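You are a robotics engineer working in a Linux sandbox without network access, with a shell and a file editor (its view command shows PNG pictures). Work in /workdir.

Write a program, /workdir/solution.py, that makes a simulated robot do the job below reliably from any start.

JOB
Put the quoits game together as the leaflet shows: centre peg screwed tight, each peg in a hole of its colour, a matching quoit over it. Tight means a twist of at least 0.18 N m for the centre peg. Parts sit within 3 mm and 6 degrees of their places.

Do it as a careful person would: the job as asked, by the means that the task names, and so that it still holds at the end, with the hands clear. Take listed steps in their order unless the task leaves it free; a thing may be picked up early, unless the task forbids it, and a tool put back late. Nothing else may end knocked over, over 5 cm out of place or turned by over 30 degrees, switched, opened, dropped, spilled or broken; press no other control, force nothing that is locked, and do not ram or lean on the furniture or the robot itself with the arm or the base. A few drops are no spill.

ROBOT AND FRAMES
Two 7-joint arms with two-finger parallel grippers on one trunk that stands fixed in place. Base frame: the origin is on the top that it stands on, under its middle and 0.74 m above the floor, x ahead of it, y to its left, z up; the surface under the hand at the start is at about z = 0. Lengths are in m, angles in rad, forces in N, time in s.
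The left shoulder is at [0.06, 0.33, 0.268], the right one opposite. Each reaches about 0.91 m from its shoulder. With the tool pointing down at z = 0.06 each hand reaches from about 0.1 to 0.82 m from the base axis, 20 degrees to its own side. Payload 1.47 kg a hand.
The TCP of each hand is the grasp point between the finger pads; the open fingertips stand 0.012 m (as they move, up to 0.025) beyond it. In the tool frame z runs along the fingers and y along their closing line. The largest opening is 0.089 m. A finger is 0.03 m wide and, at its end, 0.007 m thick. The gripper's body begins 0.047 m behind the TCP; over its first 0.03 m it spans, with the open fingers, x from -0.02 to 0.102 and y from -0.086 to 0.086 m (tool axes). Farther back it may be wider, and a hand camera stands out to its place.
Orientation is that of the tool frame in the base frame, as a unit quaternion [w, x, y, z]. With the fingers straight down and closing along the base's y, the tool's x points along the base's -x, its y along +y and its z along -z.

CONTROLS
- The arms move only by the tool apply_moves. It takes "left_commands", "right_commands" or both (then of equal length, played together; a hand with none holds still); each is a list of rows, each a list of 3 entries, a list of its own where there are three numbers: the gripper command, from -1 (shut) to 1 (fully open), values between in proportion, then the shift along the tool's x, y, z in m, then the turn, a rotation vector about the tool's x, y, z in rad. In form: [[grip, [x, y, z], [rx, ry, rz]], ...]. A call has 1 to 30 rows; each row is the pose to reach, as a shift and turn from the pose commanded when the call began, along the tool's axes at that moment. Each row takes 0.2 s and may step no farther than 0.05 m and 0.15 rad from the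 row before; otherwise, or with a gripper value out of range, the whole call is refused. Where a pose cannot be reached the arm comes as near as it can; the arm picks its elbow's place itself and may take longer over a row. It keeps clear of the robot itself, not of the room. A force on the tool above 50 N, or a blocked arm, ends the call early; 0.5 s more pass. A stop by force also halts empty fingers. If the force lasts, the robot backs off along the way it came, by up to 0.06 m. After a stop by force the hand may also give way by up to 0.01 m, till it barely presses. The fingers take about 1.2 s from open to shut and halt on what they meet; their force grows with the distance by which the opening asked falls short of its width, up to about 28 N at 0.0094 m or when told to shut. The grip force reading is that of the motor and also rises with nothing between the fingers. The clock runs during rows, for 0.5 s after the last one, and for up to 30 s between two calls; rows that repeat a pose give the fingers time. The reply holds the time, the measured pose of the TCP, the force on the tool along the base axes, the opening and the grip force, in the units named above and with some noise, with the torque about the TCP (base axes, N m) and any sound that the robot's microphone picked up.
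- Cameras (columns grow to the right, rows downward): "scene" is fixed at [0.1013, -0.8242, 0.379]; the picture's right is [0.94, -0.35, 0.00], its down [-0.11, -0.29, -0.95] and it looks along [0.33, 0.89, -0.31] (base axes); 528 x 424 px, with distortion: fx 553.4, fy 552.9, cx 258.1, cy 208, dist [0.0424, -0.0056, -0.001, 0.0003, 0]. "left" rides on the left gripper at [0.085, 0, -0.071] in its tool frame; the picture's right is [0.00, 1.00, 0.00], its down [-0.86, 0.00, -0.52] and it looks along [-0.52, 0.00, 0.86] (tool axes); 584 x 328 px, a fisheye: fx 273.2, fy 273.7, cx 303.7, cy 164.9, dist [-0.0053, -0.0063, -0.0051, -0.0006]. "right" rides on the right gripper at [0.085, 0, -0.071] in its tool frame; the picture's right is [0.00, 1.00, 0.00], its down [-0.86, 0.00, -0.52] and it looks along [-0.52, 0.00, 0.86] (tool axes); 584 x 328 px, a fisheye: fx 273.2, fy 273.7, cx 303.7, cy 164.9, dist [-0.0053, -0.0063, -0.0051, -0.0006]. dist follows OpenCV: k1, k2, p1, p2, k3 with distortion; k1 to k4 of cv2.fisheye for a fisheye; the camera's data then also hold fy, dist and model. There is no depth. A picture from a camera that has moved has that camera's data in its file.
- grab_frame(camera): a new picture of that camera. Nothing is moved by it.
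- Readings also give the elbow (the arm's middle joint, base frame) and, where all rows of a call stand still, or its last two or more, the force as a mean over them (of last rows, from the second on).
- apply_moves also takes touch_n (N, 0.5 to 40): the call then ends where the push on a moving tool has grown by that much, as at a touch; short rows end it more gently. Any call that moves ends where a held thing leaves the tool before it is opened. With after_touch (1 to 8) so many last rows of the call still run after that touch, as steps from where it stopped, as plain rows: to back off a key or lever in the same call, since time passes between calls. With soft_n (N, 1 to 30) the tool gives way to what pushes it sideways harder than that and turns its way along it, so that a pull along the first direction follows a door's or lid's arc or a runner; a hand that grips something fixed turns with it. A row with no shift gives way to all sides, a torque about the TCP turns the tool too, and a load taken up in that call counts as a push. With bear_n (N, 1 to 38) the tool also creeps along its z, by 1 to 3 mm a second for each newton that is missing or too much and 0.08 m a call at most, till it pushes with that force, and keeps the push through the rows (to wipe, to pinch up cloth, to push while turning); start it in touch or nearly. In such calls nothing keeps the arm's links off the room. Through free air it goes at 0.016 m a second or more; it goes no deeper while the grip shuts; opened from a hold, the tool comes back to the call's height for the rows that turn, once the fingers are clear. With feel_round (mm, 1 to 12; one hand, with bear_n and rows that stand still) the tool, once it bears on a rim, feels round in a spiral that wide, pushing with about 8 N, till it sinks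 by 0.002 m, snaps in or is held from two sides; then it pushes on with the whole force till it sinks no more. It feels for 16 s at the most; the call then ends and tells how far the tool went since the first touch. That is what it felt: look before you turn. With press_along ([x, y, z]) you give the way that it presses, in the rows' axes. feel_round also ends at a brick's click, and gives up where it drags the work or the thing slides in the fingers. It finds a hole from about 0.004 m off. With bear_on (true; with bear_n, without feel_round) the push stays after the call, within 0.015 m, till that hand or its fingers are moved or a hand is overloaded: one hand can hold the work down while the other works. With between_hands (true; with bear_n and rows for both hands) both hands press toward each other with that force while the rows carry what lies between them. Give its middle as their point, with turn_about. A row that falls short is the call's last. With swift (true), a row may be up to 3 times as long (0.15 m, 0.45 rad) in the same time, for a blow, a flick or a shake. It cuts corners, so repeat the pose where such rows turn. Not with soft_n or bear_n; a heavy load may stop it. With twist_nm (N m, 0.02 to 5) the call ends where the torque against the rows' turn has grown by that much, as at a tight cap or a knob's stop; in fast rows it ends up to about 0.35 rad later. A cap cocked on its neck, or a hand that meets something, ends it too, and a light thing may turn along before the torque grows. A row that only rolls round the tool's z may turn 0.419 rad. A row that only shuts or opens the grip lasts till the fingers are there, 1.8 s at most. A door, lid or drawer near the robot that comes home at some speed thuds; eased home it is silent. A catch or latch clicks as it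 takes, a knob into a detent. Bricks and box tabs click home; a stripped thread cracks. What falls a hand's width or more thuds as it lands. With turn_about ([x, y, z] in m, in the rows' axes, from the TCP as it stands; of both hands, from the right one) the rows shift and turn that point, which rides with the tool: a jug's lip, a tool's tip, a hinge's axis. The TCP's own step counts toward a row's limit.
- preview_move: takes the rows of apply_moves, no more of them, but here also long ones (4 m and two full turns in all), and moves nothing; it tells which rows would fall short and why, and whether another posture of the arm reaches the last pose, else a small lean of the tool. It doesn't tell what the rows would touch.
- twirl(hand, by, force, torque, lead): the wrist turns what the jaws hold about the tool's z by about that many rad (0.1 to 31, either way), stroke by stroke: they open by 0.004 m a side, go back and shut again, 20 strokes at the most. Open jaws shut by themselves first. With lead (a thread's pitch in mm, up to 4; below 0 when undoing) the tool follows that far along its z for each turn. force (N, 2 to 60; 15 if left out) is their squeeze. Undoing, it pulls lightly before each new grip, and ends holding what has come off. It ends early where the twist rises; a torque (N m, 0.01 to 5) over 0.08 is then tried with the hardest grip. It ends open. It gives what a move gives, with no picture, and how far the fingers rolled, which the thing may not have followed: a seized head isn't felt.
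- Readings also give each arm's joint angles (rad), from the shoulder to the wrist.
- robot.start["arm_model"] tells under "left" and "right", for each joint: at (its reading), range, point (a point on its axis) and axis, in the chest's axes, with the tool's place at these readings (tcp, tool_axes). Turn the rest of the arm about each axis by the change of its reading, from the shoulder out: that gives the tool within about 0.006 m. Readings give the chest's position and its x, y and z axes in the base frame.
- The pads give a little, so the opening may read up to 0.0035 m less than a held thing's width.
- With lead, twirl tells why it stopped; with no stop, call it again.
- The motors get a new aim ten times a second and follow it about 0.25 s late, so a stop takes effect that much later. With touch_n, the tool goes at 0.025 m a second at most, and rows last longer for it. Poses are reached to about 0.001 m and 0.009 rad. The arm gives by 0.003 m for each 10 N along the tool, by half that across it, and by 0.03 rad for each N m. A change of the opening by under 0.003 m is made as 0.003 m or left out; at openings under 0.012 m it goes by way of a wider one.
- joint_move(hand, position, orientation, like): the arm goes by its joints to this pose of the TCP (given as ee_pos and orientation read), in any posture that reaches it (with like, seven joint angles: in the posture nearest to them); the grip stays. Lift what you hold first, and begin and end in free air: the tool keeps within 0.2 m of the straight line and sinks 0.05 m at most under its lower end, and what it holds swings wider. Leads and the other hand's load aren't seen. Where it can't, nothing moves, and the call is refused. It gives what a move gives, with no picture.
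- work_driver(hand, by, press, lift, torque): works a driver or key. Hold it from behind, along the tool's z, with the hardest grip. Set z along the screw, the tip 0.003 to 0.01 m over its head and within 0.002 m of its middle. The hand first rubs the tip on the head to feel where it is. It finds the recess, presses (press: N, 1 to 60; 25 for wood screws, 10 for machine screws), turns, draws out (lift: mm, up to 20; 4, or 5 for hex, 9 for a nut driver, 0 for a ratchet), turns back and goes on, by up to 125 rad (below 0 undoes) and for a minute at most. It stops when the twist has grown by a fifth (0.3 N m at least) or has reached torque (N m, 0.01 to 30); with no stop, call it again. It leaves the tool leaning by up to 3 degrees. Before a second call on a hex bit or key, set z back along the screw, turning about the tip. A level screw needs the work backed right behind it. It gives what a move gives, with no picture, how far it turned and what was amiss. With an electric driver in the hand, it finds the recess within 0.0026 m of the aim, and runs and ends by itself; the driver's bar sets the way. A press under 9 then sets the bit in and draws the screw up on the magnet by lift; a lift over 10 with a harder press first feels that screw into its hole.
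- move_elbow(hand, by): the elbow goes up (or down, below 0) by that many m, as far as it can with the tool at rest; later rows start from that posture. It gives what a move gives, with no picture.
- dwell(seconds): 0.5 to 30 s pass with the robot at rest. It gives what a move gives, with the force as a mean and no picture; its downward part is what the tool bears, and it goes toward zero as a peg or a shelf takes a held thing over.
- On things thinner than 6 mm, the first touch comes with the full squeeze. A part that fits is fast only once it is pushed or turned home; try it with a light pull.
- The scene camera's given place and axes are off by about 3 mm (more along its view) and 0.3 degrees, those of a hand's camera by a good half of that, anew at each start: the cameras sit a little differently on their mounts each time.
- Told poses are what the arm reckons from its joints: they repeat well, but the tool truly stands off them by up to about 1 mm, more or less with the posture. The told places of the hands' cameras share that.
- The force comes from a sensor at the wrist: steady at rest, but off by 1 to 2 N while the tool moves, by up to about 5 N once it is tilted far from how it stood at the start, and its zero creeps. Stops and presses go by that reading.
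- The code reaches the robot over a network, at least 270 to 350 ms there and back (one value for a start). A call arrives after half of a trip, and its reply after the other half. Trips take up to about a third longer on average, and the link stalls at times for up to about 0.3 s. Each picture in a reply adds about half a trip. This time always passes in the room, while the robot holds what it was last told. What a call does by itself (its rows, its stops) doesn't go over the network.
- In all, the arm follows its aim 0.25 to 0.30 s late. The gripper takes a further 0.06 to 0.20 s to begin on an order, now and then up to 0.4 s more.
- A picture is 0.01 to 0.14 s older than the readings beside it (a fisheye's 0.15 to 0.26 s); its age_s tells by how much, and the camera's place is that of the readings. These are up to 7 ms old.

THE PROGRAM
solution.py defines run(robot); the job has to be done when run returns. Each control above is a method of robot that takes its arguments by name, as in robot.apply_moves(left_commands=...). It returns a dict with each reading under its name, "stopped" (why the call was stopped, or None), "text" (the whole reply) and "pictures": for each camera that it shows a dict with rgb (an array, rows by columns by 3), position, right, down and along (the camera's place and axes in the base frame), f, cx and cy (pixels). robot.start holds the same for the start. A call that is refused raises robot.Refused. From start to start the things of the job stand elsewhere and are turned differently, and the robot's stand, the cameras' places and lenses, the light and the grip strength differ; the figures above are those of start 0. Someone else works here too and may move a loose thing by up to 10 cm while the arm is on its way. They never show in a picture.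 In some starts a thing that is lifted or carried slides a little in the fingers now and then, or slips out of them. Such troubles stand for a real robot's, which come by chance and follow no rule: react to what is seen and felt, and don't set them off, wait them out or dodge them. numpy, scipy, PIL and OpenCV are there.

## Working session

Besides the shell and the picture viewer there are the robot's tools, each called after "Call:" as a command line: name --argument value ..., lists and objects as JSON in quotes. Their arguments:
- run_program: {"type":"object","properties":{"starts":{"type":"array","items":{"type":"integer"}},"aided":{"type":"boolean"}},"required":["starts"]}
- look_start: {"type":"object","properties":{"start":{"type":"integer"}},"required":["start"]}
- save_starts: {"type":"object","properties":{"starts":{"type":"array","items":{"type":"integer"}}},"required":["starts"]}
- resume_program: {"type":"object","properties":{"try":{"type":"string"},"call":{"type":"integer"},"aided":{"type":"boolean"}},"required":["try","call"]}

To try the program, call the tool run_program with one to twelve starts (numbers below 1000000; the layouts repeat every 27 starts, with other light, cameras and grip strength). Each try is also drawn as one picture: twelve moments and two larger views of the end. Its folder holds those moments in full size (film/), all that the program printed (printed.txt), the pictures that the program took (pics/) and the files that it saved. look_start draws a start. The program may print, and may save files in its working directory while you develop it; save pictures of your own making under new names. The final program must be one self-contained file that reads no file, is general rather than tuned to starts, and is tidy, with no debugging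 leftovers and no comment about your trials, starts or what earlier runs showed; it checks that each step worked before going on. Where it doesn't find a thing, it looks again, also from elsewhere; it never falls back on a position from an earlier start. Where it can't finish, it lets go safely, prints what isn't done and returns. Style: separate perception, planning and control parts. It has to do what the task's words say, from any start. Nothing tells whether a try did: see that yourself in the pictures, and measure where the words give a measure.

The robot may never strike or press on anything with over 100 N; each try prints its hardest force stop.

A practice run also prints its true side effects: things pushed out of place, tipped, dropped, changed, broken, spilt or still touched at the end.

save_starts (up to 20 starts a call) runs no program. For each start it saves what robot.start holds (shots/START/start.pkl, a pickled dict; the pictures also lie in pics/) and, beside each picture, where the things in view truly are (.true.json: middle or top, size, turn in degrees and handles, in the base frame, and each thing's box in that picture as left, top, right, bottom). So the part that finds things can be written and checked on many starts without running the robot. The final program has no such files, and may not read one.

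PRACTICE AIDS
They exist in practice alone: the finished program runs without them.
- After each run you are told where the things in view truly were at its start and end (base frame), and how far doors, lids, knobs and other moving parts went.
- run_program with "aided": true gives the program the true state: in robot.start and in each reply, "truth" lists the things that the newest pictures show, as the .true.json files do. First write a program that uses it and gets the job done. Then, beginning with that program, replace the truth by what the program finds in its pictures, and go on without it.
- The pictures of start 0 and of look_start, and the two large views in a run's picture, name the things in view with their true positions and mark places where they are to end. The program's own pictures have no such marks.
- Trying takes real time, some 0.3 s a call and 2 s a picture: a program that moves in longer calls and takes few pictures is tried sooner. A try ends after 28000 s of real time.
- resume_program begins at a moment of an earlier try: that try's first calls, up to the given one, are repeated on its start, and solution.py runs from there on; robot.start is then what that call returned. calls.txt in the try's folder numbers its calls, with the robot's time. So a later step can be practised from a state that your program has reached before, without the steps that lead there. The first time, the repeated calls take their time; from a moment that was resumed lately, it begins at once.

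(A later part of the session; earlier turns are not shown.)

Call:
run_program --starts '[27,28,30,31,32,35,37,38,40,41,42,43]' --aided true

```text
start 27: the program ran to its end; ended at 750 s after 377 calls; force stops 0; side effects: none; picture: runs/016_start27/film.png
truly, at the start (base frame, m): lower bar middle [0.346, 0.04, 0.016], turned -93.0 degrees; upper bar middle [0.403, 0.347, 0.01], turned 69.0 degrees; blue peg middle [0.232, 0.422, 0.055], turned -77.0 degrees; blue quoit middle [0.226, -0.275, 0.007], turned -162.0 degrees; red peg middle [0.243, 0.373, 0.055], turned -77.0 degrees; red quoit middle [0.17, -0.075, 0.007], turned -144.0 degrees; red peg middle [0.254, 0.325, 0.055], turned -77.0 degrees; red quoit middle [0.455, -0.017, 0.007], turned -57.0 degrees; blue peg middle [0.265, 0.276, 0.055], turned -77.0 degrees; blue quoit middle [0.428, -0.267, 0.007], turned -28.0 degrees; centre peg middle [0.265, 0.09, 0.014], turned 81.0 degrees; peg holder middle [0.248, 0.349, 0.011], turned -77.0 degrees; leaflet middle [0.643, 0.04, 0.133], turned -89.0 degrees
truly, at the end (base frame, m): lower bar middle [0.543, -0.42, 0.016], turned -104.0 degrees; upper bar middle [0.543, -0.42, 0.01], turned -13.0 degrees; blue peg middle [0.438, -0.396, 0.053], turned 118.0 degrees; blue quoit middle [0.648, -0.446, 0.027], turned 125.0 degrees; red peg middle [0.518, -0.525, 0.053], turned 139.0 degrees; red quoit middle [0.519, -0.525, 0.027], turned 15.0 degrees; red peg middle [0.568, -0.315, 0.053], turned -151.0 degrees; red quoit middle [0.568, -0.316, 0.027], turned -74.0 degrees; blue peg middle [0.648, -0.445, 0.053], turned 168.0 degrees; blue quoit middle [0.438, -0.396, 0.027], turned -26.0 degrees; centre peg middle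 [0.543, -0.42, 0.079], turned -47.0 degrees
[749] The quoits game is put together.

start 28: the program ran to its end; ended at 103 s after 43 calls; force stops 0; side effects: quoit bar is still touched; picture: runs/016_start28/film.png
truly, at the start (base frame, m): lower bar middle [0.422, 0.462, 0.016], turned -113.0 degrees; upper bar middle [0.164, 0.289, 0.01], turned 96.0 degrees; blue peg middle [0.258, 0.6, 0.055], turned -80.0 degrees; blue quoit middle [0.264, -0.008, 0.007], turned -80.0 degrees; red peg middle [0.267, 0.551, 0.055], turned -80.0 degrees; red quoit middle [0.191, -0.179, 0.007], turned 156.0 degrees; red peg middle [0.275, 0.502, 0.055], turned -80.0 degrees; red quoit middle [0.342, 0.12, 0.007], turned 69.0 degrees; blue peg middle [0.284, 0.452, 0.055], turned -80.0 degrees; blue quoit middle [0.411, -0.157, 0.007], turned 89.0 degrees; centre peg middle [0.298, 0.27, 0.014], turned -122.0 degrees; leaflet middle [0.618, 0.187, 0.133], turned -88.0 degrees; peg holder middle [0.271, 0.526, 0.011], turned -80.0 degrees
truly, at the end (base frame, m): lower bar middle [0.476, 0.578, 0.016], turned 60.0 degrees; upper bar middle [0.485, 0.573, 0.151], turned 149.0 degrees; blue peg middle [0.258, 0.6, 0.055], turned -80.0 degrees; blue quoit middle [0.264, -0.008, 0.007], turned -80.0 degrees; red quoit middle [0.191, -0.179, 0.007], turned 156.0 degrees; red peg middle [0.275, 0.502, 0.055], turned -80.0 degrees; red quoit middle [0.342, 0.12, 0.007], turned 69.0 degrees; blue peg middle [0.284, 0.452, 0.055], turned -80.0 degrees; blue quoit middle [0.411, -0.157, 0.007], turned 89.0 degrees; centre peg middle [0.298, 0.27, 0.014], turned -122.0 degrees; peg holder middle [0.271, 0.526, 0.011], turned -80.0 degrees; leaflet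 middle [0.618, 0.187, 0.133], turned -88.0 degrees
[96] Trouble: the upper bar cannot be brought to its place
[102] Trouble: there is no free spot for the upper bar
[102] Trouble: there is no free spot for the upper bar
[102] Trouble: there is no free spot for the upper bar
[102] Trouble: there is no free spot for the upper bar
[102] Trouble: there is no free spot for the upper bar
[102] Trouble: there is no free spot for the upper bar
[102] CAPPED

start 30: the program ran to its end; ended at 692 s after 329 calls; force stops 0; side effects: none; picture: runs/016_start30/film.png
truly, at the start (base frame, m): lower bar middle [0.308, -0.275, 0.016], turned -93.0 degrees; upper bar middle [0.199, -0.119, 0.01], turned -90.0 degrees; blue peg middle [0.399, 0.123, 0.055], turned -70.0 degrees; blue quoit middle [0.183, -0.378, 0.007], turned -99.0 degrees; red peg middle [0.416, 0.076, 0.055], turned -70.0 degrees; red quoit middle [0.144, -0.647, 0.007], turned 0.0 degrees; red peg middle [0.433, 0.029, 0.055], turned -70.0 degrees; red quoit middle [0.418, -0.469, 0.007], turned -145.0 degrees; blue peg middle [0.449, -0.018, 0.055], turned -70.0 degrees; blue quoit middle [0.382, -0.661, 0.007], turned 150.0 degrees; centre peg middle [0.429, -0.176, 0.014], turned 141.0 degrees; peg holder middle [0.424, 0.052, 0.011], turned -70.0 degrees; leaflet middle [0.634, -0.348, 0.133], turned -93.0 degrees
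truly, at the end (base frame, m): lower bar middle [0.234, -0.786, 0.016], turned 76.0 degrees; upper bar middle [0.234, -0.786, 0.01], turned 166.0 degrees; blue peg middle [0.339, -0.813, 0.053], turned 170.0 degrees; blue quoit middle [0.339, -0.813, 0.027], turned -176.0 degrees; red peg middle [0.208, -0.892, 0.053], turned 155.0 degrees; red quoit middle [0.261, -0.684, 0.027], turned -35.0 degrees; red peg middle [0.261, -0.682, 0.053], turned -175.0 degrees; red quoit middle [0.207, -0.891, 0.027], turned 130.0 degrees; blue peg middle [0.129, -0.76, 0.053], turned 171.0 degrees; blue quoit middle [0.13, -0.761, 0.027], turned 108.0 degrees; centre peg middle [0.234, -0.786, 0.079], turned -53.0 degrees
[692] The quoits game is put together.

start 31: the program ran to its end; ended at 815 s after 384 calls; force stops 0; side effects: none; picture: runs/016_start31/film.png
truly, at the start (base frame, m): lower bar middle [0.439, 0.131, 0.016], turned -94.0 degrees; upper bar middle [0.189, 0.264, 0.01], turned 96.0 degrees; blue peg middle [0.306, 0.2, 0.055], turned -85.0 degrees; blue quoit middle [0.306, -0.348, 0.007], turned 116.0 degrees; red peg middle [0.311, 0.15, 0.055], turned -85.0 degrees; red quoit middle [0.127, -0.627, 0.007], turned 119.0 degrees; red peg middle [0.315, 0.1, 0.055], turned -85.0 degrees; red quoit middle [0.108, -0.179, 0.007], turned -112.0 degrees; blue peg middle [0.32, 0.051, 0.055], turned -85.0 degrees; blue quoit middle [0.396, -0.55, 0.007], turned 16.0 degrees; centre peg middle [0.149, -0.061, 0.014], turned 152.0 degrees; leaflet middle [0.627, -0.1, 0.133], turned -83.0 degrees; peg holder middle [0.313, 0.125, 0.011], turned -85.0 degrees
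truly, at the end (base frame, m): lower bar middle [0.304, -0.73, 0.016], turned -75.0 degrees; upper bar middle [0.304, -0.729, 0.01], turned 15.0 degrees; blue peg middle [0.2, -0.757, 0.053], turned 140.0 degrees; blue quoit middle [0.198, -0.757, 0.027], turned 34.0 degrees; red peg middle [0.277, -0.625, 0.053], turned 154.0 degrees; red quoit middle [0.331, -0.834, 0.027], turned 90.0 degrees; red peg middle [0.332, -0.834, 0.053], turned 153.0 degrees; red quoit middle [0.277, -0.624, 0.027], turned 68.0 degrees; blue peg middle [0.408, -0.702, 0.053], turned 170.0 degrees; blue quoit middle [0.409, -0.702, 0.027], turned 2.0 degrees; centre peg middle [0.304, -0.73, 0.079], turned 4.0 degrees
[698] Trouble: the blue quoit cannot be brought to its place
[814] Trouble: the lower bar does not sit right
[814] Trouble: no hand can bring the lower bar to its place
[814] Trouble: no hand can bring the lower bar to its place
[814] Trouble: no hand can bring the lower bar to its place
[814] Trouble: no hand can bring the lower bar to its place
[814] Trouble: no hand can bring the lower bar to its place
[814] CAPPED

start 32: the program ran to its end; ended at 869 s after 438 calls; force stops 0; side effects: none; picture: runs/016_start32/film.png
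truly, at the start (base frame, m): lower bar middle [0.433, 0.06, 0.016], turned -142.0 degrees; upper bar middle [0.398, 0.423, 0.01], turned 80.0 degrees; blue peg middle [0.494, 0.315, 0.055], turned -121.0 degrees; blue quoit middle [0.212, 0.247, 0.007], turned 15.0 degrees; red peg middle [0.468, 0.272, 0.055], turned -121.0 degrees; red quoit middle [-0.119, 0.072, 0.007], turned 10.0 degrees; red peg middle [0.443, 0.229, 0.055], turned -121.0 degrees; red quoit middle [0.204, -0.034, 0.007], turned 105.0 degrees; blue peg middle [0.417, 0.186, 0.055], turned -121.0 degrees; blue quoit middle [0.264, 0.088, 0.007], turned -116.0 degrees; centre peg middle [0.694, 0.325, 0.014], turned 133.0 degrees; leaflet middle [0.583, -0.037, 0.133], turned -131.0 degrees; peg holder middle [0.455, 0.25, 0.011], turned -121.0 degrees
truly, at the end (base frame, m): lower bar middle [0.533, 0.615, 0.016], turned 72.0 degrees; upper bar middle [0.533, 0.614, 0.01], turned -18.0 degrees; blue peg middle [0.429, 0.648, 0.053], turned -80.0 degrees; blue quoit middle [0.636, 0.581, 0.027], turned -74.0 degrees; red peg middle [0.5, 0.511, 0.053], turned -109.0 degrees; red quoit middle [0.5, 0.513, 0.027], turned 148.0 degrees; red peg middle [0.566, 0.717, 0.053], turned -78.0 degrees; red quoit middle [0.566, 0.717, 0.027], turned -95.0 degrees; blue peg middle [0.635, 0.581, 0.053], turned -80.0 degrees; blue quoit middle [0.428, 0.647, 0.027], turned -46.0 degrees; centre peg middle [0.533, 0.615, 0.079], turned 89.0 degrees
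[80] Trouble: the fingers met something on their way down to the upper bar
[93] MOVED upper bar [-52.8, 73.7, 0.0] [-0.1,-0.4,0.0]y-0.5
[720] Trouble: the left arm was stopped in row 4 (left hand): the held thing left the tool; the commanded pose is now the measured one
[720] Trouble: the red quoit slipped out of the fingers
[740] Trouble: the left arm was stopped in row 4 (left hand): the held thing left the tool; the commanded pose is now the measured one
[740] Trouble: the red quoit slipped out of the fingers
[816] Trouble: the red quoit does not sit right
[869] The quoits game is put together.

start 35: the program ran to its end; ended at 931 s after 480 calls; force stops 0; side effects: none; picture: runs/016_start35/film.png
truly, at the start (base frame, m): lower bar middle [0.305, -0.079, 0.016], turned 31.0 degrees; upper bar middle [-0.052, -0.135, 0.01], turned -47.0 degrees; blue peg middle [0.068, 0.077, 0.055], turned -45.0 degrees; blue quoit middle [0.393, -0.391, 0.007], turned -33.0 degrees; red peg middle [0.104, 0.042, 0.055], turned -45.0 degrees; red quoit middle [0.584, -0.533, 0.007], turned -172.0 degrees; red peg middle [0.139, 0.007, 0.055], turned -45.0 degrees; red quoit middle [0.343, -0.261, 0.007], turned 171.0 degrees; blue peg middle [0.175, -0.028, 0.055], turned -45.0 degrees; blue quoit middle [0.718, -0.419, 0.007], turned 76.0 degrees; centre peg middle [0.164, -0.185, 0.014], turned -41.0 degrees; leaflet middle [0.608, -0.005, 0.133], turned -47.0 degrees; peg holder middle [0.122, 0.024, 0.011], turned -45.0 degrees
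truly, at the end (base frame, m): lower bar middle [0.309, 0.01, 0.016], turned 61.0 degrees; upper bar middle [0.309, 0.01, 0.01], turned 152.0 degrees; blue peg middle [0.214, 0.062, 0.053], turned -59.0 degrees; blue quoit middle [0.403, -0.041, 0.027], turned 150.0 degrees; red peg middle [0.361, 0.104, 0.053], turned -14.0 degrees; red quoit middle [0.361, 0.106, 0.027], turned -94.0 degrees; red peg middle [0.256, -0.083, 0.053], turned -43.0 degrees; red quoit middle [0.256, -0.085, 0.027], turned 124.0 degrees; blue peg middle [0.404, -0.041, 0.053], turned -13.0 degrees; blue quoit middle [0.214, 0.061, 0.027], turned 124.0 degrees; centre peg middle [0.309, 0.01, 0.079], turned 18.0 degrees; leaflet middle [0.608, -0.005, 0.133], turned -47.0 degrees
[727] Trouble: the red quoit does not sit right
[793] Trouble: the red quoit does not sit right
[872] Trouble: the red quoit does not sit right
[931] The quoits game is put together.

start 37: the program ran to its end; ended at 1283 s after 619 calls; force stops 0; side effects: none; picture: runs/016_start37/film.png
truly, at the start (base frame, m): lower bar middle [0.306, 0.102, 0.016], turned -135.0 degrees; upper bar middle [0.358, 0.602, 0.01], turned 64.0 degrees; blue peg middle [0.636, 0.427, 0.055], turned -133.0 degrees; blue quoit middle [0.261, 0.372, 0.007], turned 89.0 degrees; red peg middle [0.601, 0.391, 0.055], turned -133.0 degrees; red quoit middle [-0.132, 0.09, 0.007], turned -87.0 degrees; red peg middle [0.567, 0.355, 0.055], turned -133.0 degrees; red quoit middle [0.197, 0.219, 0.007], turned 112.0 degrees; blue peg middle [0.533, 0.318, 0.055], turned -133.0 degrees; blue quoit middle [0.017, -0.143, 0.007], turned 100.0 degrees; centre peg middle [0.402, 0.303, 0.014], turned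 -78.0 degrees; leaflet middle [0.544, -0.001, 0.133], turned -135.0 degrees; peg holder middle [0.584, 0.373, 0.011], turned -133.0 degrees
truly, at the end (base frame, m): lower bar middle [0.257, -0.104, 0.016], turned 43.0 degrees; upper bar middle [0.257, -0.104, 0.01], turned -47.0 degrees; blue peg middle [0.183, -0.025, 0.053], turned 179.0 degrees; blue quoit middle [0.183, -0.024, 0.027], turned -133.0 degrees; red peg middle [0.178, -0.178, 0.053], turned 113.0 degrees; red quoit middle [0.178, -0.176, 0.027], turned -86.0 degrees; red peg middle [0.336, -0.03, 0.053], turned -102.0 degrees; red quoit middle [0.335, -0.028, 0.027], turned -120.0 degrees; blue peg middle [0.556, -0.117, 0.012], turned 8.0 degrees; blue quoit middle [0.33, -0.183, 0.027], turned -27.0 degrees; centre peg middle [0.257, -0.104, 0.079], turned -47.0 degrees; leaflet middle [0.545, -0.002, 0.133], turned -134.0 degrees
[597] Trouble: the lower bar is not seen under the red quoit
[608] MOVED lower bar [35.0, -70.9, 0.0] [0.2,-3.1,0.0]y0.2
[734] Trouble: the blue quoit met something on its way down
[912] Trouble: the right arm finds no way to a rest
[934] Trouble: the blue quoit slipped out of the fingers
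[1020] Trouble: the red quoit does not sit right
[1132] Trouble: not seen in place: red peg
[1281] Trouble: not seen in place: blue peg
[1281] CAPPED

start 38: the program ran to its end; ended at 798 s after 400 calls; force stops 0; side effects: none; picture: runs/016_start38/film.png
truly, at the start (base frame, m): lower bar middle [0.623, -0.196, 0.016], turned 135.0 degrees; upper bar middle [0.264, -0.129, 0.01], turned -169.0 degrees; blue peg middle [0.21, 0.034, 0.055], turned -7.0 degrees; blue quoit middle [0.797, 0.094, 0.007], turned -81.0 degrees; red peg middle [0.26, 0.028, 0.055], turned -7.0 degrees; red quoit middle [0.88, -0.206, 0.007], turned 178.0 degrees; red peg middle [0.31, 0.022, 0.055], turned -7.0 degrees; red quoit middle [0.639, 0.046, 0.007], turned -98.0 degrees; blue peg middle [0.359, 0.016, 0.055], turned -7.0 degrees; blue quoit middle [0.874, -0.076, 0.007], turned 142.0 degrees; centre peg middle [0.319, 0.17, 0.014], turned -162.0 degrees; leaflet middle [0.553, 0.335, 0.133], turned 2.0 degrees; peg holder middle [0.285, 0.025, 0.011], turned -7.0 degrees
truly, at the end (base frame, m): lower bar middle [0.555, -0.148, 0.016], turned 122.0 degrees; upper bar middle [0.555, -0.148, 0.01], turned -147.0 degrees; blue peg middle [0.464, -0.207, 0.053], turned -49.0 degrees; blue quoit middle [0.644, -0.089, 0.027], turned -117.0 degrees; red peg middle [0.499, -0.056, 0.053], turned -34.0 degrees; red quoit middle [0.612, -0.238, 0.027], turned -38.0 degrees; red peg middle [0.612, -0.24, 0.053], turned -49.0 degrees; red quoit middle [0.497, -0.056, 0.027], turned -134.0 degrees; blue peg middle [0.646, -0.089, 0.053], turned -34.0 degrees; blue quoit middle [0.463, -0.206, 0.027], turned 78.0 degrees; centre peg middle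 [0.555, -0.148, 0.079], turned -52.0 degrees
[43] Trouble: the fingers did not close on the lower bar
[51] MOVED lower bar [28.4, 95.7, -0.0] [-0.3,-1.7,0.0]y0.7
[573] Trouble: the left arm was stopped in row 6 (left hand): the held thing left the tool; the commanded pose is now the measured one
[573] Trouble: the blue quoit slipped out of the fingers
[650] Trouble: the red quoit cannot be brought to its place
[798] The quoits game is put together.

start 40: the program ran to its end; ended at 810 s after 391 calls; force stops 0; side effects: none; picture: runs/016_start40/film.png
truly, at the start (base frame, m): lower bar middle [0.304, 0.255, 0.016], turned -8.0 degrees; upper bar middle [0.092, 0.481, 0.01], turned -171.0 degrees; blue peg middle [0.348, 0.541, 0.055], turned -106.0 degrees; blue quoit middle [0.264, 0.112, 0.007], turned 44.0 degrees; red peg middle [0.334, 0.493, 0.055], turned -106.0 degrees; red quoit middle [0.166, -0.061, 0.007], turned 145.0 degrees; red peg middle [0.32, 0.444, 0.055], turned -106.0 degrees; red quoit middle [0.373, -0.093, 0.007], turned -161.0 degrees; blue peg middle [0.306, 0.396, 0.055], turned -106.0 degrees; blue quoit middle [0.275, -0.265, 0.007], turned 23.0 degrees; centre peg middle [0.087, 0.08, 0.014], turned -168.0 degrees; leaflet middle [0.57, 0.259, 0.133], turned -88.0 degrees; peg holder middle [0.327, 0.468, 0.011], turned -106.0 degrees
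truly, at the end (base frame, m): lower bar middle [0.461, 0.637, 0.016], turned 155.0 degrees; upper bar middle [0.461, 0.637, 0.01], turned -114.0 degrees; blue peg middle [0.418, 0.538, 0.053], turned -114.0 degrees; blue quoit middle [0.264, 0.112, 0.007], turned 44.0 degrees; red quoit middle [0.166, -0.061, 0.007], turned 145.0 degrees; blue quoit middle [0.389, 0.214, 0.026], turned -144.0 degrees
[55] Trouble: the left arm was stopped (left hand): the held thing left the tool; the commanded pose is now the measured one
[55] Trouble: the lower bar slipped out of the fingers
[810] Trouble: the left arm was stopped (left hand): the held thing left the tool; the commanded pose is now the measured one
[810] Trouble: the blue quoit slipped out of the fingers
[810] Trouble: not found: blue quoit
[810] Trouble: not found: blue quoit
[810] Trouble: not found: blue quoit
[810] Trouble: not found: blue quoit
[810] Trouble: not found: blue quoit
[810] CAPPED

start 41: the program ran to its end; ended at 750 s after 355 calls; force stops 0; side effects: none; picture: runs/016_start41/film.png
truly, at the start (base frame, m): lower bar middle [0.381, 0.281, 0.016], turned 29.0 degrees; upper bar middle [0.1, 0.461, 0.01], turned 163.0 degrees; blue peg middle [0.304, 0.585, 0.055], turned -90.0 degrees; blue quoit middle [0.426, 0.078, 0.007], turned -2.0 degrees; red peg middle [0.304, 0.535, 0.055], turned -90.0 degrees; red quoit middle [0.119, -0.102, 0.007], turned 103.0 degrees; red peg middle [0.304, 0.485, 0.055], turned -90.0 degrees; red quoit middle [0.173, 0.1, 0.007], turned -105.0 degrees; blue peg middle [0.304, 0.435, 0.055], turned -90.0 degrees; blue quoit middle [0.387, -0.205, 0.007], turned 136.0 degrees; centre peg middle [0.27, 0.675, 0.014], turned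 0.0 degrees
truly, at the end (base frame, m): lower bar middle [0.125, 0.75, 0.016], turned -168.0 degrees; upper bar middle [0.125, 0.749, 0.01], turned 103.0 degrees; blue peg middle [0.101, 0.855, 0.053], turned -47.0 degrees; blue quoit middle [0.149, 0.646, 0.027], turned -48.0 degrees; red peg middle [0.23, 0.772, 0.053], turned -63.0 degrees; red quoit middle [0.229, 0.771, 0.027], turned -94.0 degrees; red peg middle [0.019, 0.727, 0.053], turned -33.0 degrees; red quoit middle [0.019, 0.726, 0.027], turned 43.0 degrees; blue peg middle [0.149, 0.645, 0.053], turned -62.0 degrees; blue quoit middle [0.102, 0.853, 0.027], turned -106.0 degrees; centre peg middle [0.125, 0.75, 0.079], turned 57.0 degrees
[749] The quoits game is put together.

start 42: the program ran to its end; ended at 717 s after 338 calls; force stops 0; side effects: none; picture: runs/016_start42/film.png
truly, at the start (base frame, m): lower bar middle [0.207, 0.186, 0.016], turned -101.0 degrees; upper bar middle [-0.084, 0.38, 0.01], turned -98.0 degrees; blue peg middle [0.153, 0.529, 0.055], turned -69.0 degrees; blue quoit middle [0.067, 0.116, 0.007], turned 161.0 degrees; red peg middle [0.171, 0.482, 0.055], turned -69.0 degrees; red quoit middle [0.087, -0.191, 0.007], turned 134.0 degrees; red peg middle [0.188, 0.436, 0.055], turned -69.0 degrees; red quoit middle [0.258, -0.11, 0.007], turned -92.0 degrees; blue peg middle [0.206, 0.389, 0.055], turned -69.0 degrees; blue quoit middle [0.12, -0.033, 0.007], turned -78.0 degrees; centre peg middle [0.323, 0.231, 0.014], turned 108.0 degrees; leaflet middle [0.5, 0.194, 0.133], turned -93.0 degrees; peg holder middle [0.18, 0.459, 0.011], turned -69.0 degrees
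truly, at the end (base frame, m): lower bar middle [0.371, 0.62, 0.016], turned 61.0 degrees; upper bar middle [0.372, 0.62, 0.01], turned 151.0 degrees; blue peg middle [0.278, 0.673, 0.053], turned -84.0 degrees; blue quoit middle [0.465, 0.568, 0.027], turned -112.0 degrees; red peg middle [0.318, 0.526, 0.053], turned -129.0 degrees; red quoit middle [0.319, 0.525, 0.027], turned -76.0 degrees; red peg middle [0.424, 0.714, 0.053], turned -69.0 degrees; red quoit middle [0.424, 0.714, 0.027], turned 27.0 degrees; blue peg middle [0.466, 0.567, 0.053], turned -54.0 degrees; blue quoit middle [0.277, 0.672, 0.027], turned 54.0 degrees; centre peg middle [0.371, 0.62, 0.079], turned -122.0 degrees
[142] Trouble: the fingers met something on their way down to the centre peg
[164] MOVED centre peg [7.7, 51.9, 0.0] [-0.4,-1.4,1.3]t91/91.3
[716] The quoits game is put together.

start 43: the program ran to its end; ended at 803 s after 395 calls; force stops 0; side effects: none; picture: runs/016_start43/film.png
truly, at the start (base frame, m): lower bar middle [0.193, 0.368, 0.016], turned 144.0 degrees; upper bar middle [0.374, 0.166, 0.01], turned 61.0 degrees; blue peg middle [0.025, 0.167, 0.055], turned 35.0 degrees; blue quoit middle [0.496, 0.404, 0.007], turned -43.0 degrees; red peg middle [0.066, 0.196, 0.055], turned 35.0 degrees; red quoit middle [0.599, 0.559, 0.007], turned -3.0 degrees; red peg middle [0.107, 0.225, 0.055], turned 35.0 degrees; red quoit middle [0.288, 0.536, 0.007], turned 29.0 degrees; blue peg middle [0.147, 0.254, 0.055], turned 35.0 degrees; blue quoit middle [0.473, 0.633, 0.007], turned -40.0 degrees; centre peg middle [0.233, 0.016, 0.014], turned -87.0 degrees; leaflet middle [0.087, 0.645, 0.133], turned 46.0 degrees
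truly, at the end (base frame, m): lower bar middle [0.356, 0.141, 0.016], turned 179.0 degrees; upper bar middle [0.356, 0.141, 0.01], turned 90.0 degrees; blue peg middle [0.356, 0.033, 0.053], turned 22.0 degrees; blue quoit middle [0.356, 0.033, 0.027], turned -80.0 degrees; red peg middle [0.464, 0.14, 0.053], turned 36.0 degrees; red quoit middle [0.465, 0.14, 0.027], turned -49.0 degrees; red peg middle [0.249, 0.142, 0.053], turned 95.0 degrees; red quoit middle [0.247, 0.141, 0.027], turned -42.0 degrees; blue peg middle [0.356, 0.249, 0.053], turned 7.0 degrees; blue quoit middle [0.356, 0.25, 0.027], turned 35.0 degrees; centre peg middle [0.356, 0.141, 0.079], turned -34.0 degrees
[802] The quoits game is put together.
```

```bash
cd /workdir && tail -n +3 runs/016_start28/diag.txt | cut -c1-190 | head -40; echo; echo == 31; tail -32 runs/016_start31/diag.txt | cut -c1-150
```

```text
      lb[0.422 0.463] ub[0.166 0.289] cp[0.303 0.272]L rp[0.269 0.565] rp[0.284 0.518] bp[0.262 0.599] bp[0.287 0.451] rq[0.346 0.12 ] rq[ 0.195 -0.173] bq[ 0.412 -0.154] bq[ 0.269 -0.006] h
[   8 p8 c9] site [0.475 0.575] 60.0
[   8 p8 c9] TAKE lower bar left cost 0.7 at [0.422 0.463 0.01 ] tilt 0 q [-0.4 -0.  -0.   2.4 -0.   0.8 -2.4]
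[  35 p9 c14]   track h[2.7,-0.7,0.0]y1.7 lb[0.6,1.5,0.0]y0.1
[  47 p9 c18]   took True 0.0448 24.8
[  47 p9 c18]  BRING [[0.475, 0.575]]
[  54 p10 c22]   in hand 0.88 d [-0.6, 0.4, 0.0] rot [0.1, 0.0, -0.0] origin moved [-0.5, 0.3, -0.0] [0.1,-1.5,0.3]y0.0
[  54 p10 c22]   track h[1.2,-0.6,0.0]y0.8
[  56 p10 c23]   q [-0.5  0.1  0.   2.3  0.   0.8  0.6]
[  64 p10 c25]    touch True [-0.1, 0.7, 0.3] F [-0.3, 0.3, -2.0]
[  64 p10 c25]   let go at [474.9, 575.7, -0.0] F [-0.3, 0.3, -2.0]
[  68 p11 c28]   track h[0.5,-0.7,0.0]y0.4 lb[-0.5,-1.3,0.0]y-0.0
[  68 p11 c28] TAKE upper bar left cost 4.5 at [0.166 0.289 0.01 ] tilt 22 q [ 1.  -0.7  0.   2.9 -0.2  1.3 -0.4]
[  76 p12 c33]   track cp[0.3,0.4,0.3]t92/91.3 ub[0.1,0.6,0.0]y0.2
[  88 p12 c37]   took True 0.0451 24.7
[  88 p12 c37]  BRING [[0.475, 0.577]]
[  97 p13 c42]   in hand 0.46 d [-15.5, 0.1, -2.2] rot [1.4, 17.2, -0.6] origin moved [2.9, -0.8, 11.8] [-12.7,7.1,21.6]y0.5t28/17.3
[  97 p13 c42]   track lb[-0.2,-0.1,0.0]y0.1
[  97 p13 c42]   seat True [-0.2,-0.1,0.0]y0.1 [475.8, 577.9]
[  97 p13 c42] Trouble: the upper bar cannot be brought to its place
[ 103 p13 c43] PUT BACK
[ 103 p13 c43] Trouble: there is no free spot for the upper bar
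[ 103 p13 c43] PUT BACK
[ 103 p13 c43] Trouble: there is no free spot for the upper bar
[ 103 p13 c43] PUT BACK
[ 103 p13 c43] Trouble: there is no free spot for the upper bar
[ 103 p13 c43] PUT BACK
[ 103 p13 c43] Trouble: there is no free spot for the upper bar
[ 103 p13 c43] PUT BACK
[ 103 p13 c43] Trouble: there is no free spot for the upper bar
[ 103 p13 c43] PUT BACK
[ 103 p13 c43] Trouble: there is no free spot for the upper bar
[ 103 p13 c43] CAPPED
[ 103 p13 c43] END

== 31
[ 782 p70 c362]  BRING [[0.277, -0.624]]
[ 783 p70 c363]    REFUSED joint_move it found no way there; nothing moved
[ 792 p71 c368]   in hand 0.56 moved [1.0, 0.3, 0.0] [0.8,-0.1,-0.8]t1/0.1
[ 792 p71 c368]   track 
[ 792 p71 c368]   seat True [1.2,0.3,0.0]y-0.3 [277.7, -625.3]
[ 794 p71 c369]   q [-1.3 -0.  -0.1  2.5  1.   1.1 -2.3]
[ 799 p72 c371]   in hand 0.51 moved [-0.2, -0.0, 0.0] [1.2,-0.8,-0.9]t1/0.1
[ 799 p72 c371]   seat True [1.3,0.7,0.0]y-0.4 [278.2, -625.2]
[ 805 p72 c374]    touch True [0.2, 0.2, 0.4] F [1.9, -0.7, 1.7]
[ 805 p73 c375]   in hand 0.55 moved [0.1, 0.0, 0.0] [1.5,0.1,-1.0]t1/0.3
[ 805 p73 c375]   seat True [1.2,0.5,0.0]y-0.4 [278.2, -625.4]
[ 805 p73 c375]   let go at [278.4, -624.9, 20.0] F [1.9, -0.7, 1.7]
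[ 809 p74 c378]   seat True [1.6,0.6,0.0]y-0.3 [278.2, -624.9]
[ 809 p74 c378]   seated red quoit 0.81 off [0.8, -0.2] lean 0.0 [2.0,-1.1,0.0]
[ 809 p74 c378] VERIFY 11
[ 809 p74 c378]  LOOK AT [ 0.2  -0.76  0.02]
[ 814 p75 c381]   track lb[0.9,0.2,0.0]y-2.1 ub[0.9,-0.8,0.0]y-0.4
[ 814 p75 c381]   seat True [1.5,-0.1,-0.0]y-0.4 [305.5, -730.1]
[ 814 p75 c381]   seated lower bar 0.68 off [-3.8, -0.4] lean 0.0 [-2.3,-0.5,0.0]y-2.5
[ 814 p75 c381] Trouble: the lower bar does not sit right
[ 814 p75 c381] SHIFT lower bar
[ 814 p75 c381] Trouble: no hand can bring the lower bar to its place
[ 814 p75 c381] SHIFT lower bar
[ 814 p75 c381] Trouble: no hand can bring the lower bar to its place
[ 814 p75 c381] SHIFT lower bar
[ 814 p75 c381] Trouble: no hand can bring the lower bar to its place
[ 814 p75 c381] SHIFT lower bar
[ 814 p75 c381] Trouble: no hand can bring the lower bar to its place
[ 814 p75 c381] SHIFT lower bar
[ 814 p75 c381] Trouble: no hand can bring the lower bar to its place
[ 814 p75 c381] CAPPED
[ 814 p75 c381] END
```

```bash
cd /workdir && echo == 40; sed -n '4,22p' runs/016_start40/diag.txt | cut -c1-190; grep -n "TAKE\|SHIFT\|site" runs/016_start40/diag.txt | cut -c1-130 | tail -22; tail -n 60 runs/016_start40/diag.txt | grep -v "LOOK AT" | head -24 | cut -c1-170
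```

```text
== 40
[   8 p8 c9] site [0.45  0.625] 165.0
[   8 p8 c9] TAKE lower bar left cost 1.6 at [0.304 0.252 0.01 ] tilt 22 q [ 0.3 -0.4 -0.   2.7  0.1  1.2  0.1]
[  42 p9 c16]   track bq[0.5,-0.5,0.0] lb[-1.3,-1.0,-0.0]y-0.3
[  53 p9 c20]   took True 0.0452 27.5
[  53 p9 c20]  BRING [[0.45, 0.625]]
[  55 p9 c21]    STOP joint_move stopped (left hand): the held thing left the tool; the commanded pose is now the measured one
[  55 p9 c21] Trouble: the left arm was stopped (left hand): the held thing left the tool; the commanded pose is now the measured one
[  55 p9 c21] Trouble: the lower bar slipped out of the fingers
[  55 p9 c21]  LOOK AT [0.31 0.25 0.  ]
[  64 p9 c24]    JM off [-0.35 -0.    0.34 -0.    0.02  0.   -0.01] [-0.35 -0.02 -0.07  1.15  0.09  1.29  0.03]
[  68 p10 c27]   stock 1 missing []
[  68 p10 c27] TAKE lower bar left cost 2.0 at [0.3   0.249 0.01 ] tilt 22 q [ 0.3 -0.5 -0.   2.7  0.1  1.2  0.3]
[  86 p11 c35]   track bq[1.1,-0.5,0.0] lb[-0.9,-1.3,0.0]y-0.3
[  97 p11 c39]   took True 0.0448 27.4
[  97 p11 c39]  BRING [[0.45, 0.625]]
[ 102 p12 c42]   in hand 0.93 d [-0.5, 1.9, 0.2] rot [-0.0, -4.1, 0.1] origin moved [-1.5, 2.0, 3.9] [2.2,0.7,1.3]y0.0t4/4.2
[ 102 p12 c42]   track 
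[ 104 p12 c43]   q [-0.2  0.2 -0.5  2.2  0.6  0.7  1.8]
[ 111 p12 c45]    touch True [0.3, 0.5, 1.9] F [-0.2, -0.2, -1.4]
4:[   8 p8 c9] site [0.45  0.625] 165.0
5:[   8 p8 c9] TAKE lower bar left cost 1.6 at [0.304 0.252 0.01 ] tilt 22 q [ 0.3 -0.4 -0.   2.7  0.1  1.2  0.1]
15:[  68 p10 c27] TAKE lower bar left cost 2.0 at [0.3   0.249 0.01 ] tilt 22 q [ 0.3 -0.5 -0.   2.7  0.1  1.2  0.3]
25:[ 115 p13 c48] TAKE upper bar left cost 4.4 at [0.093 0.483 0.01 ] tilt 22 q [-0.8 -0.6  0.   2.8 -0.2  1.2 -0.5]
120:[ 326 p42 c149] SHIFT centre peg
121:[ 326 p42 c149] TAKE centre peg left cost 1.6 at [0.092 0.081 0.014] tilt 45 q [ 0.8 -0.3 -0.   2.8  0.7  1.3 -2.5]
124:[ 335 p43 c154] SHIFT centre peg
125:[ 335 p43 c154] TAKE centre peg left cost 3.8 at [0.089 0.081 0.014] tilt 35 q [ 1.1 -0.5 -0.   2.9  0.6  1.1 -2.3]
137:[ 375 p46 c171] SHIFT centre peg
138:[ 375 p46 c171] TAKE centre peg left cost 1.5 at [0.377 0.247 0.014] tilt 45 q [-0.2 -0.2 -0.   2.6  0.9  1.1 -2.4]
148:[ 412 p49 c186] TAKE centre peg left cost 0.2 at [0.373 0.202 0.058] tilt 0 q [ 0.4 -0.4 -0.   2.6 -0.   1.  -0.2]
194:[ 577 p61 c274] TAKE blue peg left cost 0.1 at [0.347 0.544 0.055] tilt 0 q [-0.6 -0.3 -0.   2.5  0.   1.  -0.1]
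211:[ 615 p66 c295] TAKE red peg left cost 0.3 at [0.335 0.491 0.055] tilt 0 q [-0.5 -0.5 -0.   2.6 -0.   1.   0.3]
225:[ 651 p70 c313] TAKE red peg left cost 0.6 at [0.322 0.441 0.055] tilt 0 q [-0.4 -0.6 -0.   2.7 -0.   1.1  0.4]
239:[ 687 p74 c331] TAKE blue peg left cost 0.9 at [0.307 0.394 0.055] tilt 0 q [-0.3 -0.8 -0.   2.8 -0.   1.1  0.3]
256:[ 728 p79 c353] TAKE red quoit left cost 3.0 at [ 0.374 -0.092  0.01 ] tilt 50 q [ 0.7  0.8  0.   1.2  0.7  1.7 -2.4]
272:[ 780 p84 c377] TAKE blue quoit left cost 2.8 at [ 0.276 -0.266  0.01 ] tilt 50 q [ 0.7  0.8  0.4  1.3  0.5  1.4 -2.1]
[ 671 p72 c323]   q [-0.4  0.3 -0.1  1.7  0.   1.1  0.4]
[ 675 p73 c325]   seat True [0.7,-1.1,-0.0]y0.4 [559.9, 591.0]
[ 682 p73 c327]    touch True [-0.1, -0.1, 0.0] F [-0.6, -0.6, 1.0]
[ 683 p73 c328]    press True [-0.0, -0.1, 0.0]
[ 683 p73 c328]   let go at [559.9, 590.9, 5.0] F [-0.8, -0.7, 1.2]
[ 687 p74 c331]   seat True [0.7,-0.3,0.0]y0.5 [559.9, 591.9]
[ 687 p74 c331]   seated red peg 1.00 off [0.0, -0.1] lean 0.7 [-0.0,-1.8,-0.0]t0/0.7
[ 687 p74 c331] TAKE blue peg left cost 0.9 at [0.307 0.394 0.055] tilt 0 q [-0.3 -0.8 -0.   2.8 -0.   1.1  0.3]
[ 691 p75 c334]   track bq[2.9,3.1,0.0] h[0.3,-0.7,-0.0]y0.0 bp[-0.1,-1.2,0.0]
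[ 702 p75 c338]   took True 0.018 27.8
[ 702 p75 c338]  BRING [[0.505, 0.736]]
[ 706 p76 c341]   in hand 0.73 d [-0.8, 1.3, 0.0] rot [-0.0, -0.0, -0.0] origin moved [-0.8, 1.3, 0.0] [-0.2,-1.9,-0.3]
[ 706 p76 c341]   track ub[0.4,-1.0,0.0]y1.0 lb[0.4,-1.0,0.0]y0.7
[ 706 p76 c341]   seat True [1.5,-1.0,0.0]y1.0 [504.8, 735.4]
[ 708 p76 c342]   q [-0.7  0.5 -0.   1.5  0.   1.2  0.2]
[ 713 p77 c344]   seat True [1.4,-1.4,0.0]y0.9 [504.8, 734.9]
[ 717 p77 c346]    touch True [0.4, 0.8, 15.0] F [0.1, -0.3, 1.2]
[ 717 p78 c347]   seat True [1.3,-1.3,0.0]y0.9 [504.8, 735.0]
[ 717 p78 c347]    miss aim [0.0, 0.0] at [0.4, 0.7]
[ 723 p78 c349]    touch True [-0.2, -0.0, -0.0] F [-0.7, -0.6, 1.2]
[ 725 p78 c350]    press True [0.1, -0.3, -0.0]
[ 725 p78 c350]   let go at [504.9, 734.6, 5.0] F [-1.0, -0.6, 1.4]
[ 728 p79 c353]   seat True [1.1,-0.4,0.0]y0.7 [504.9, 735.8]
[ 728 p79 c353]   seated blue peg 1.00 off [-0.1, 0.0] lean 0.5 [-0.2,-1.7,-0.0]
```

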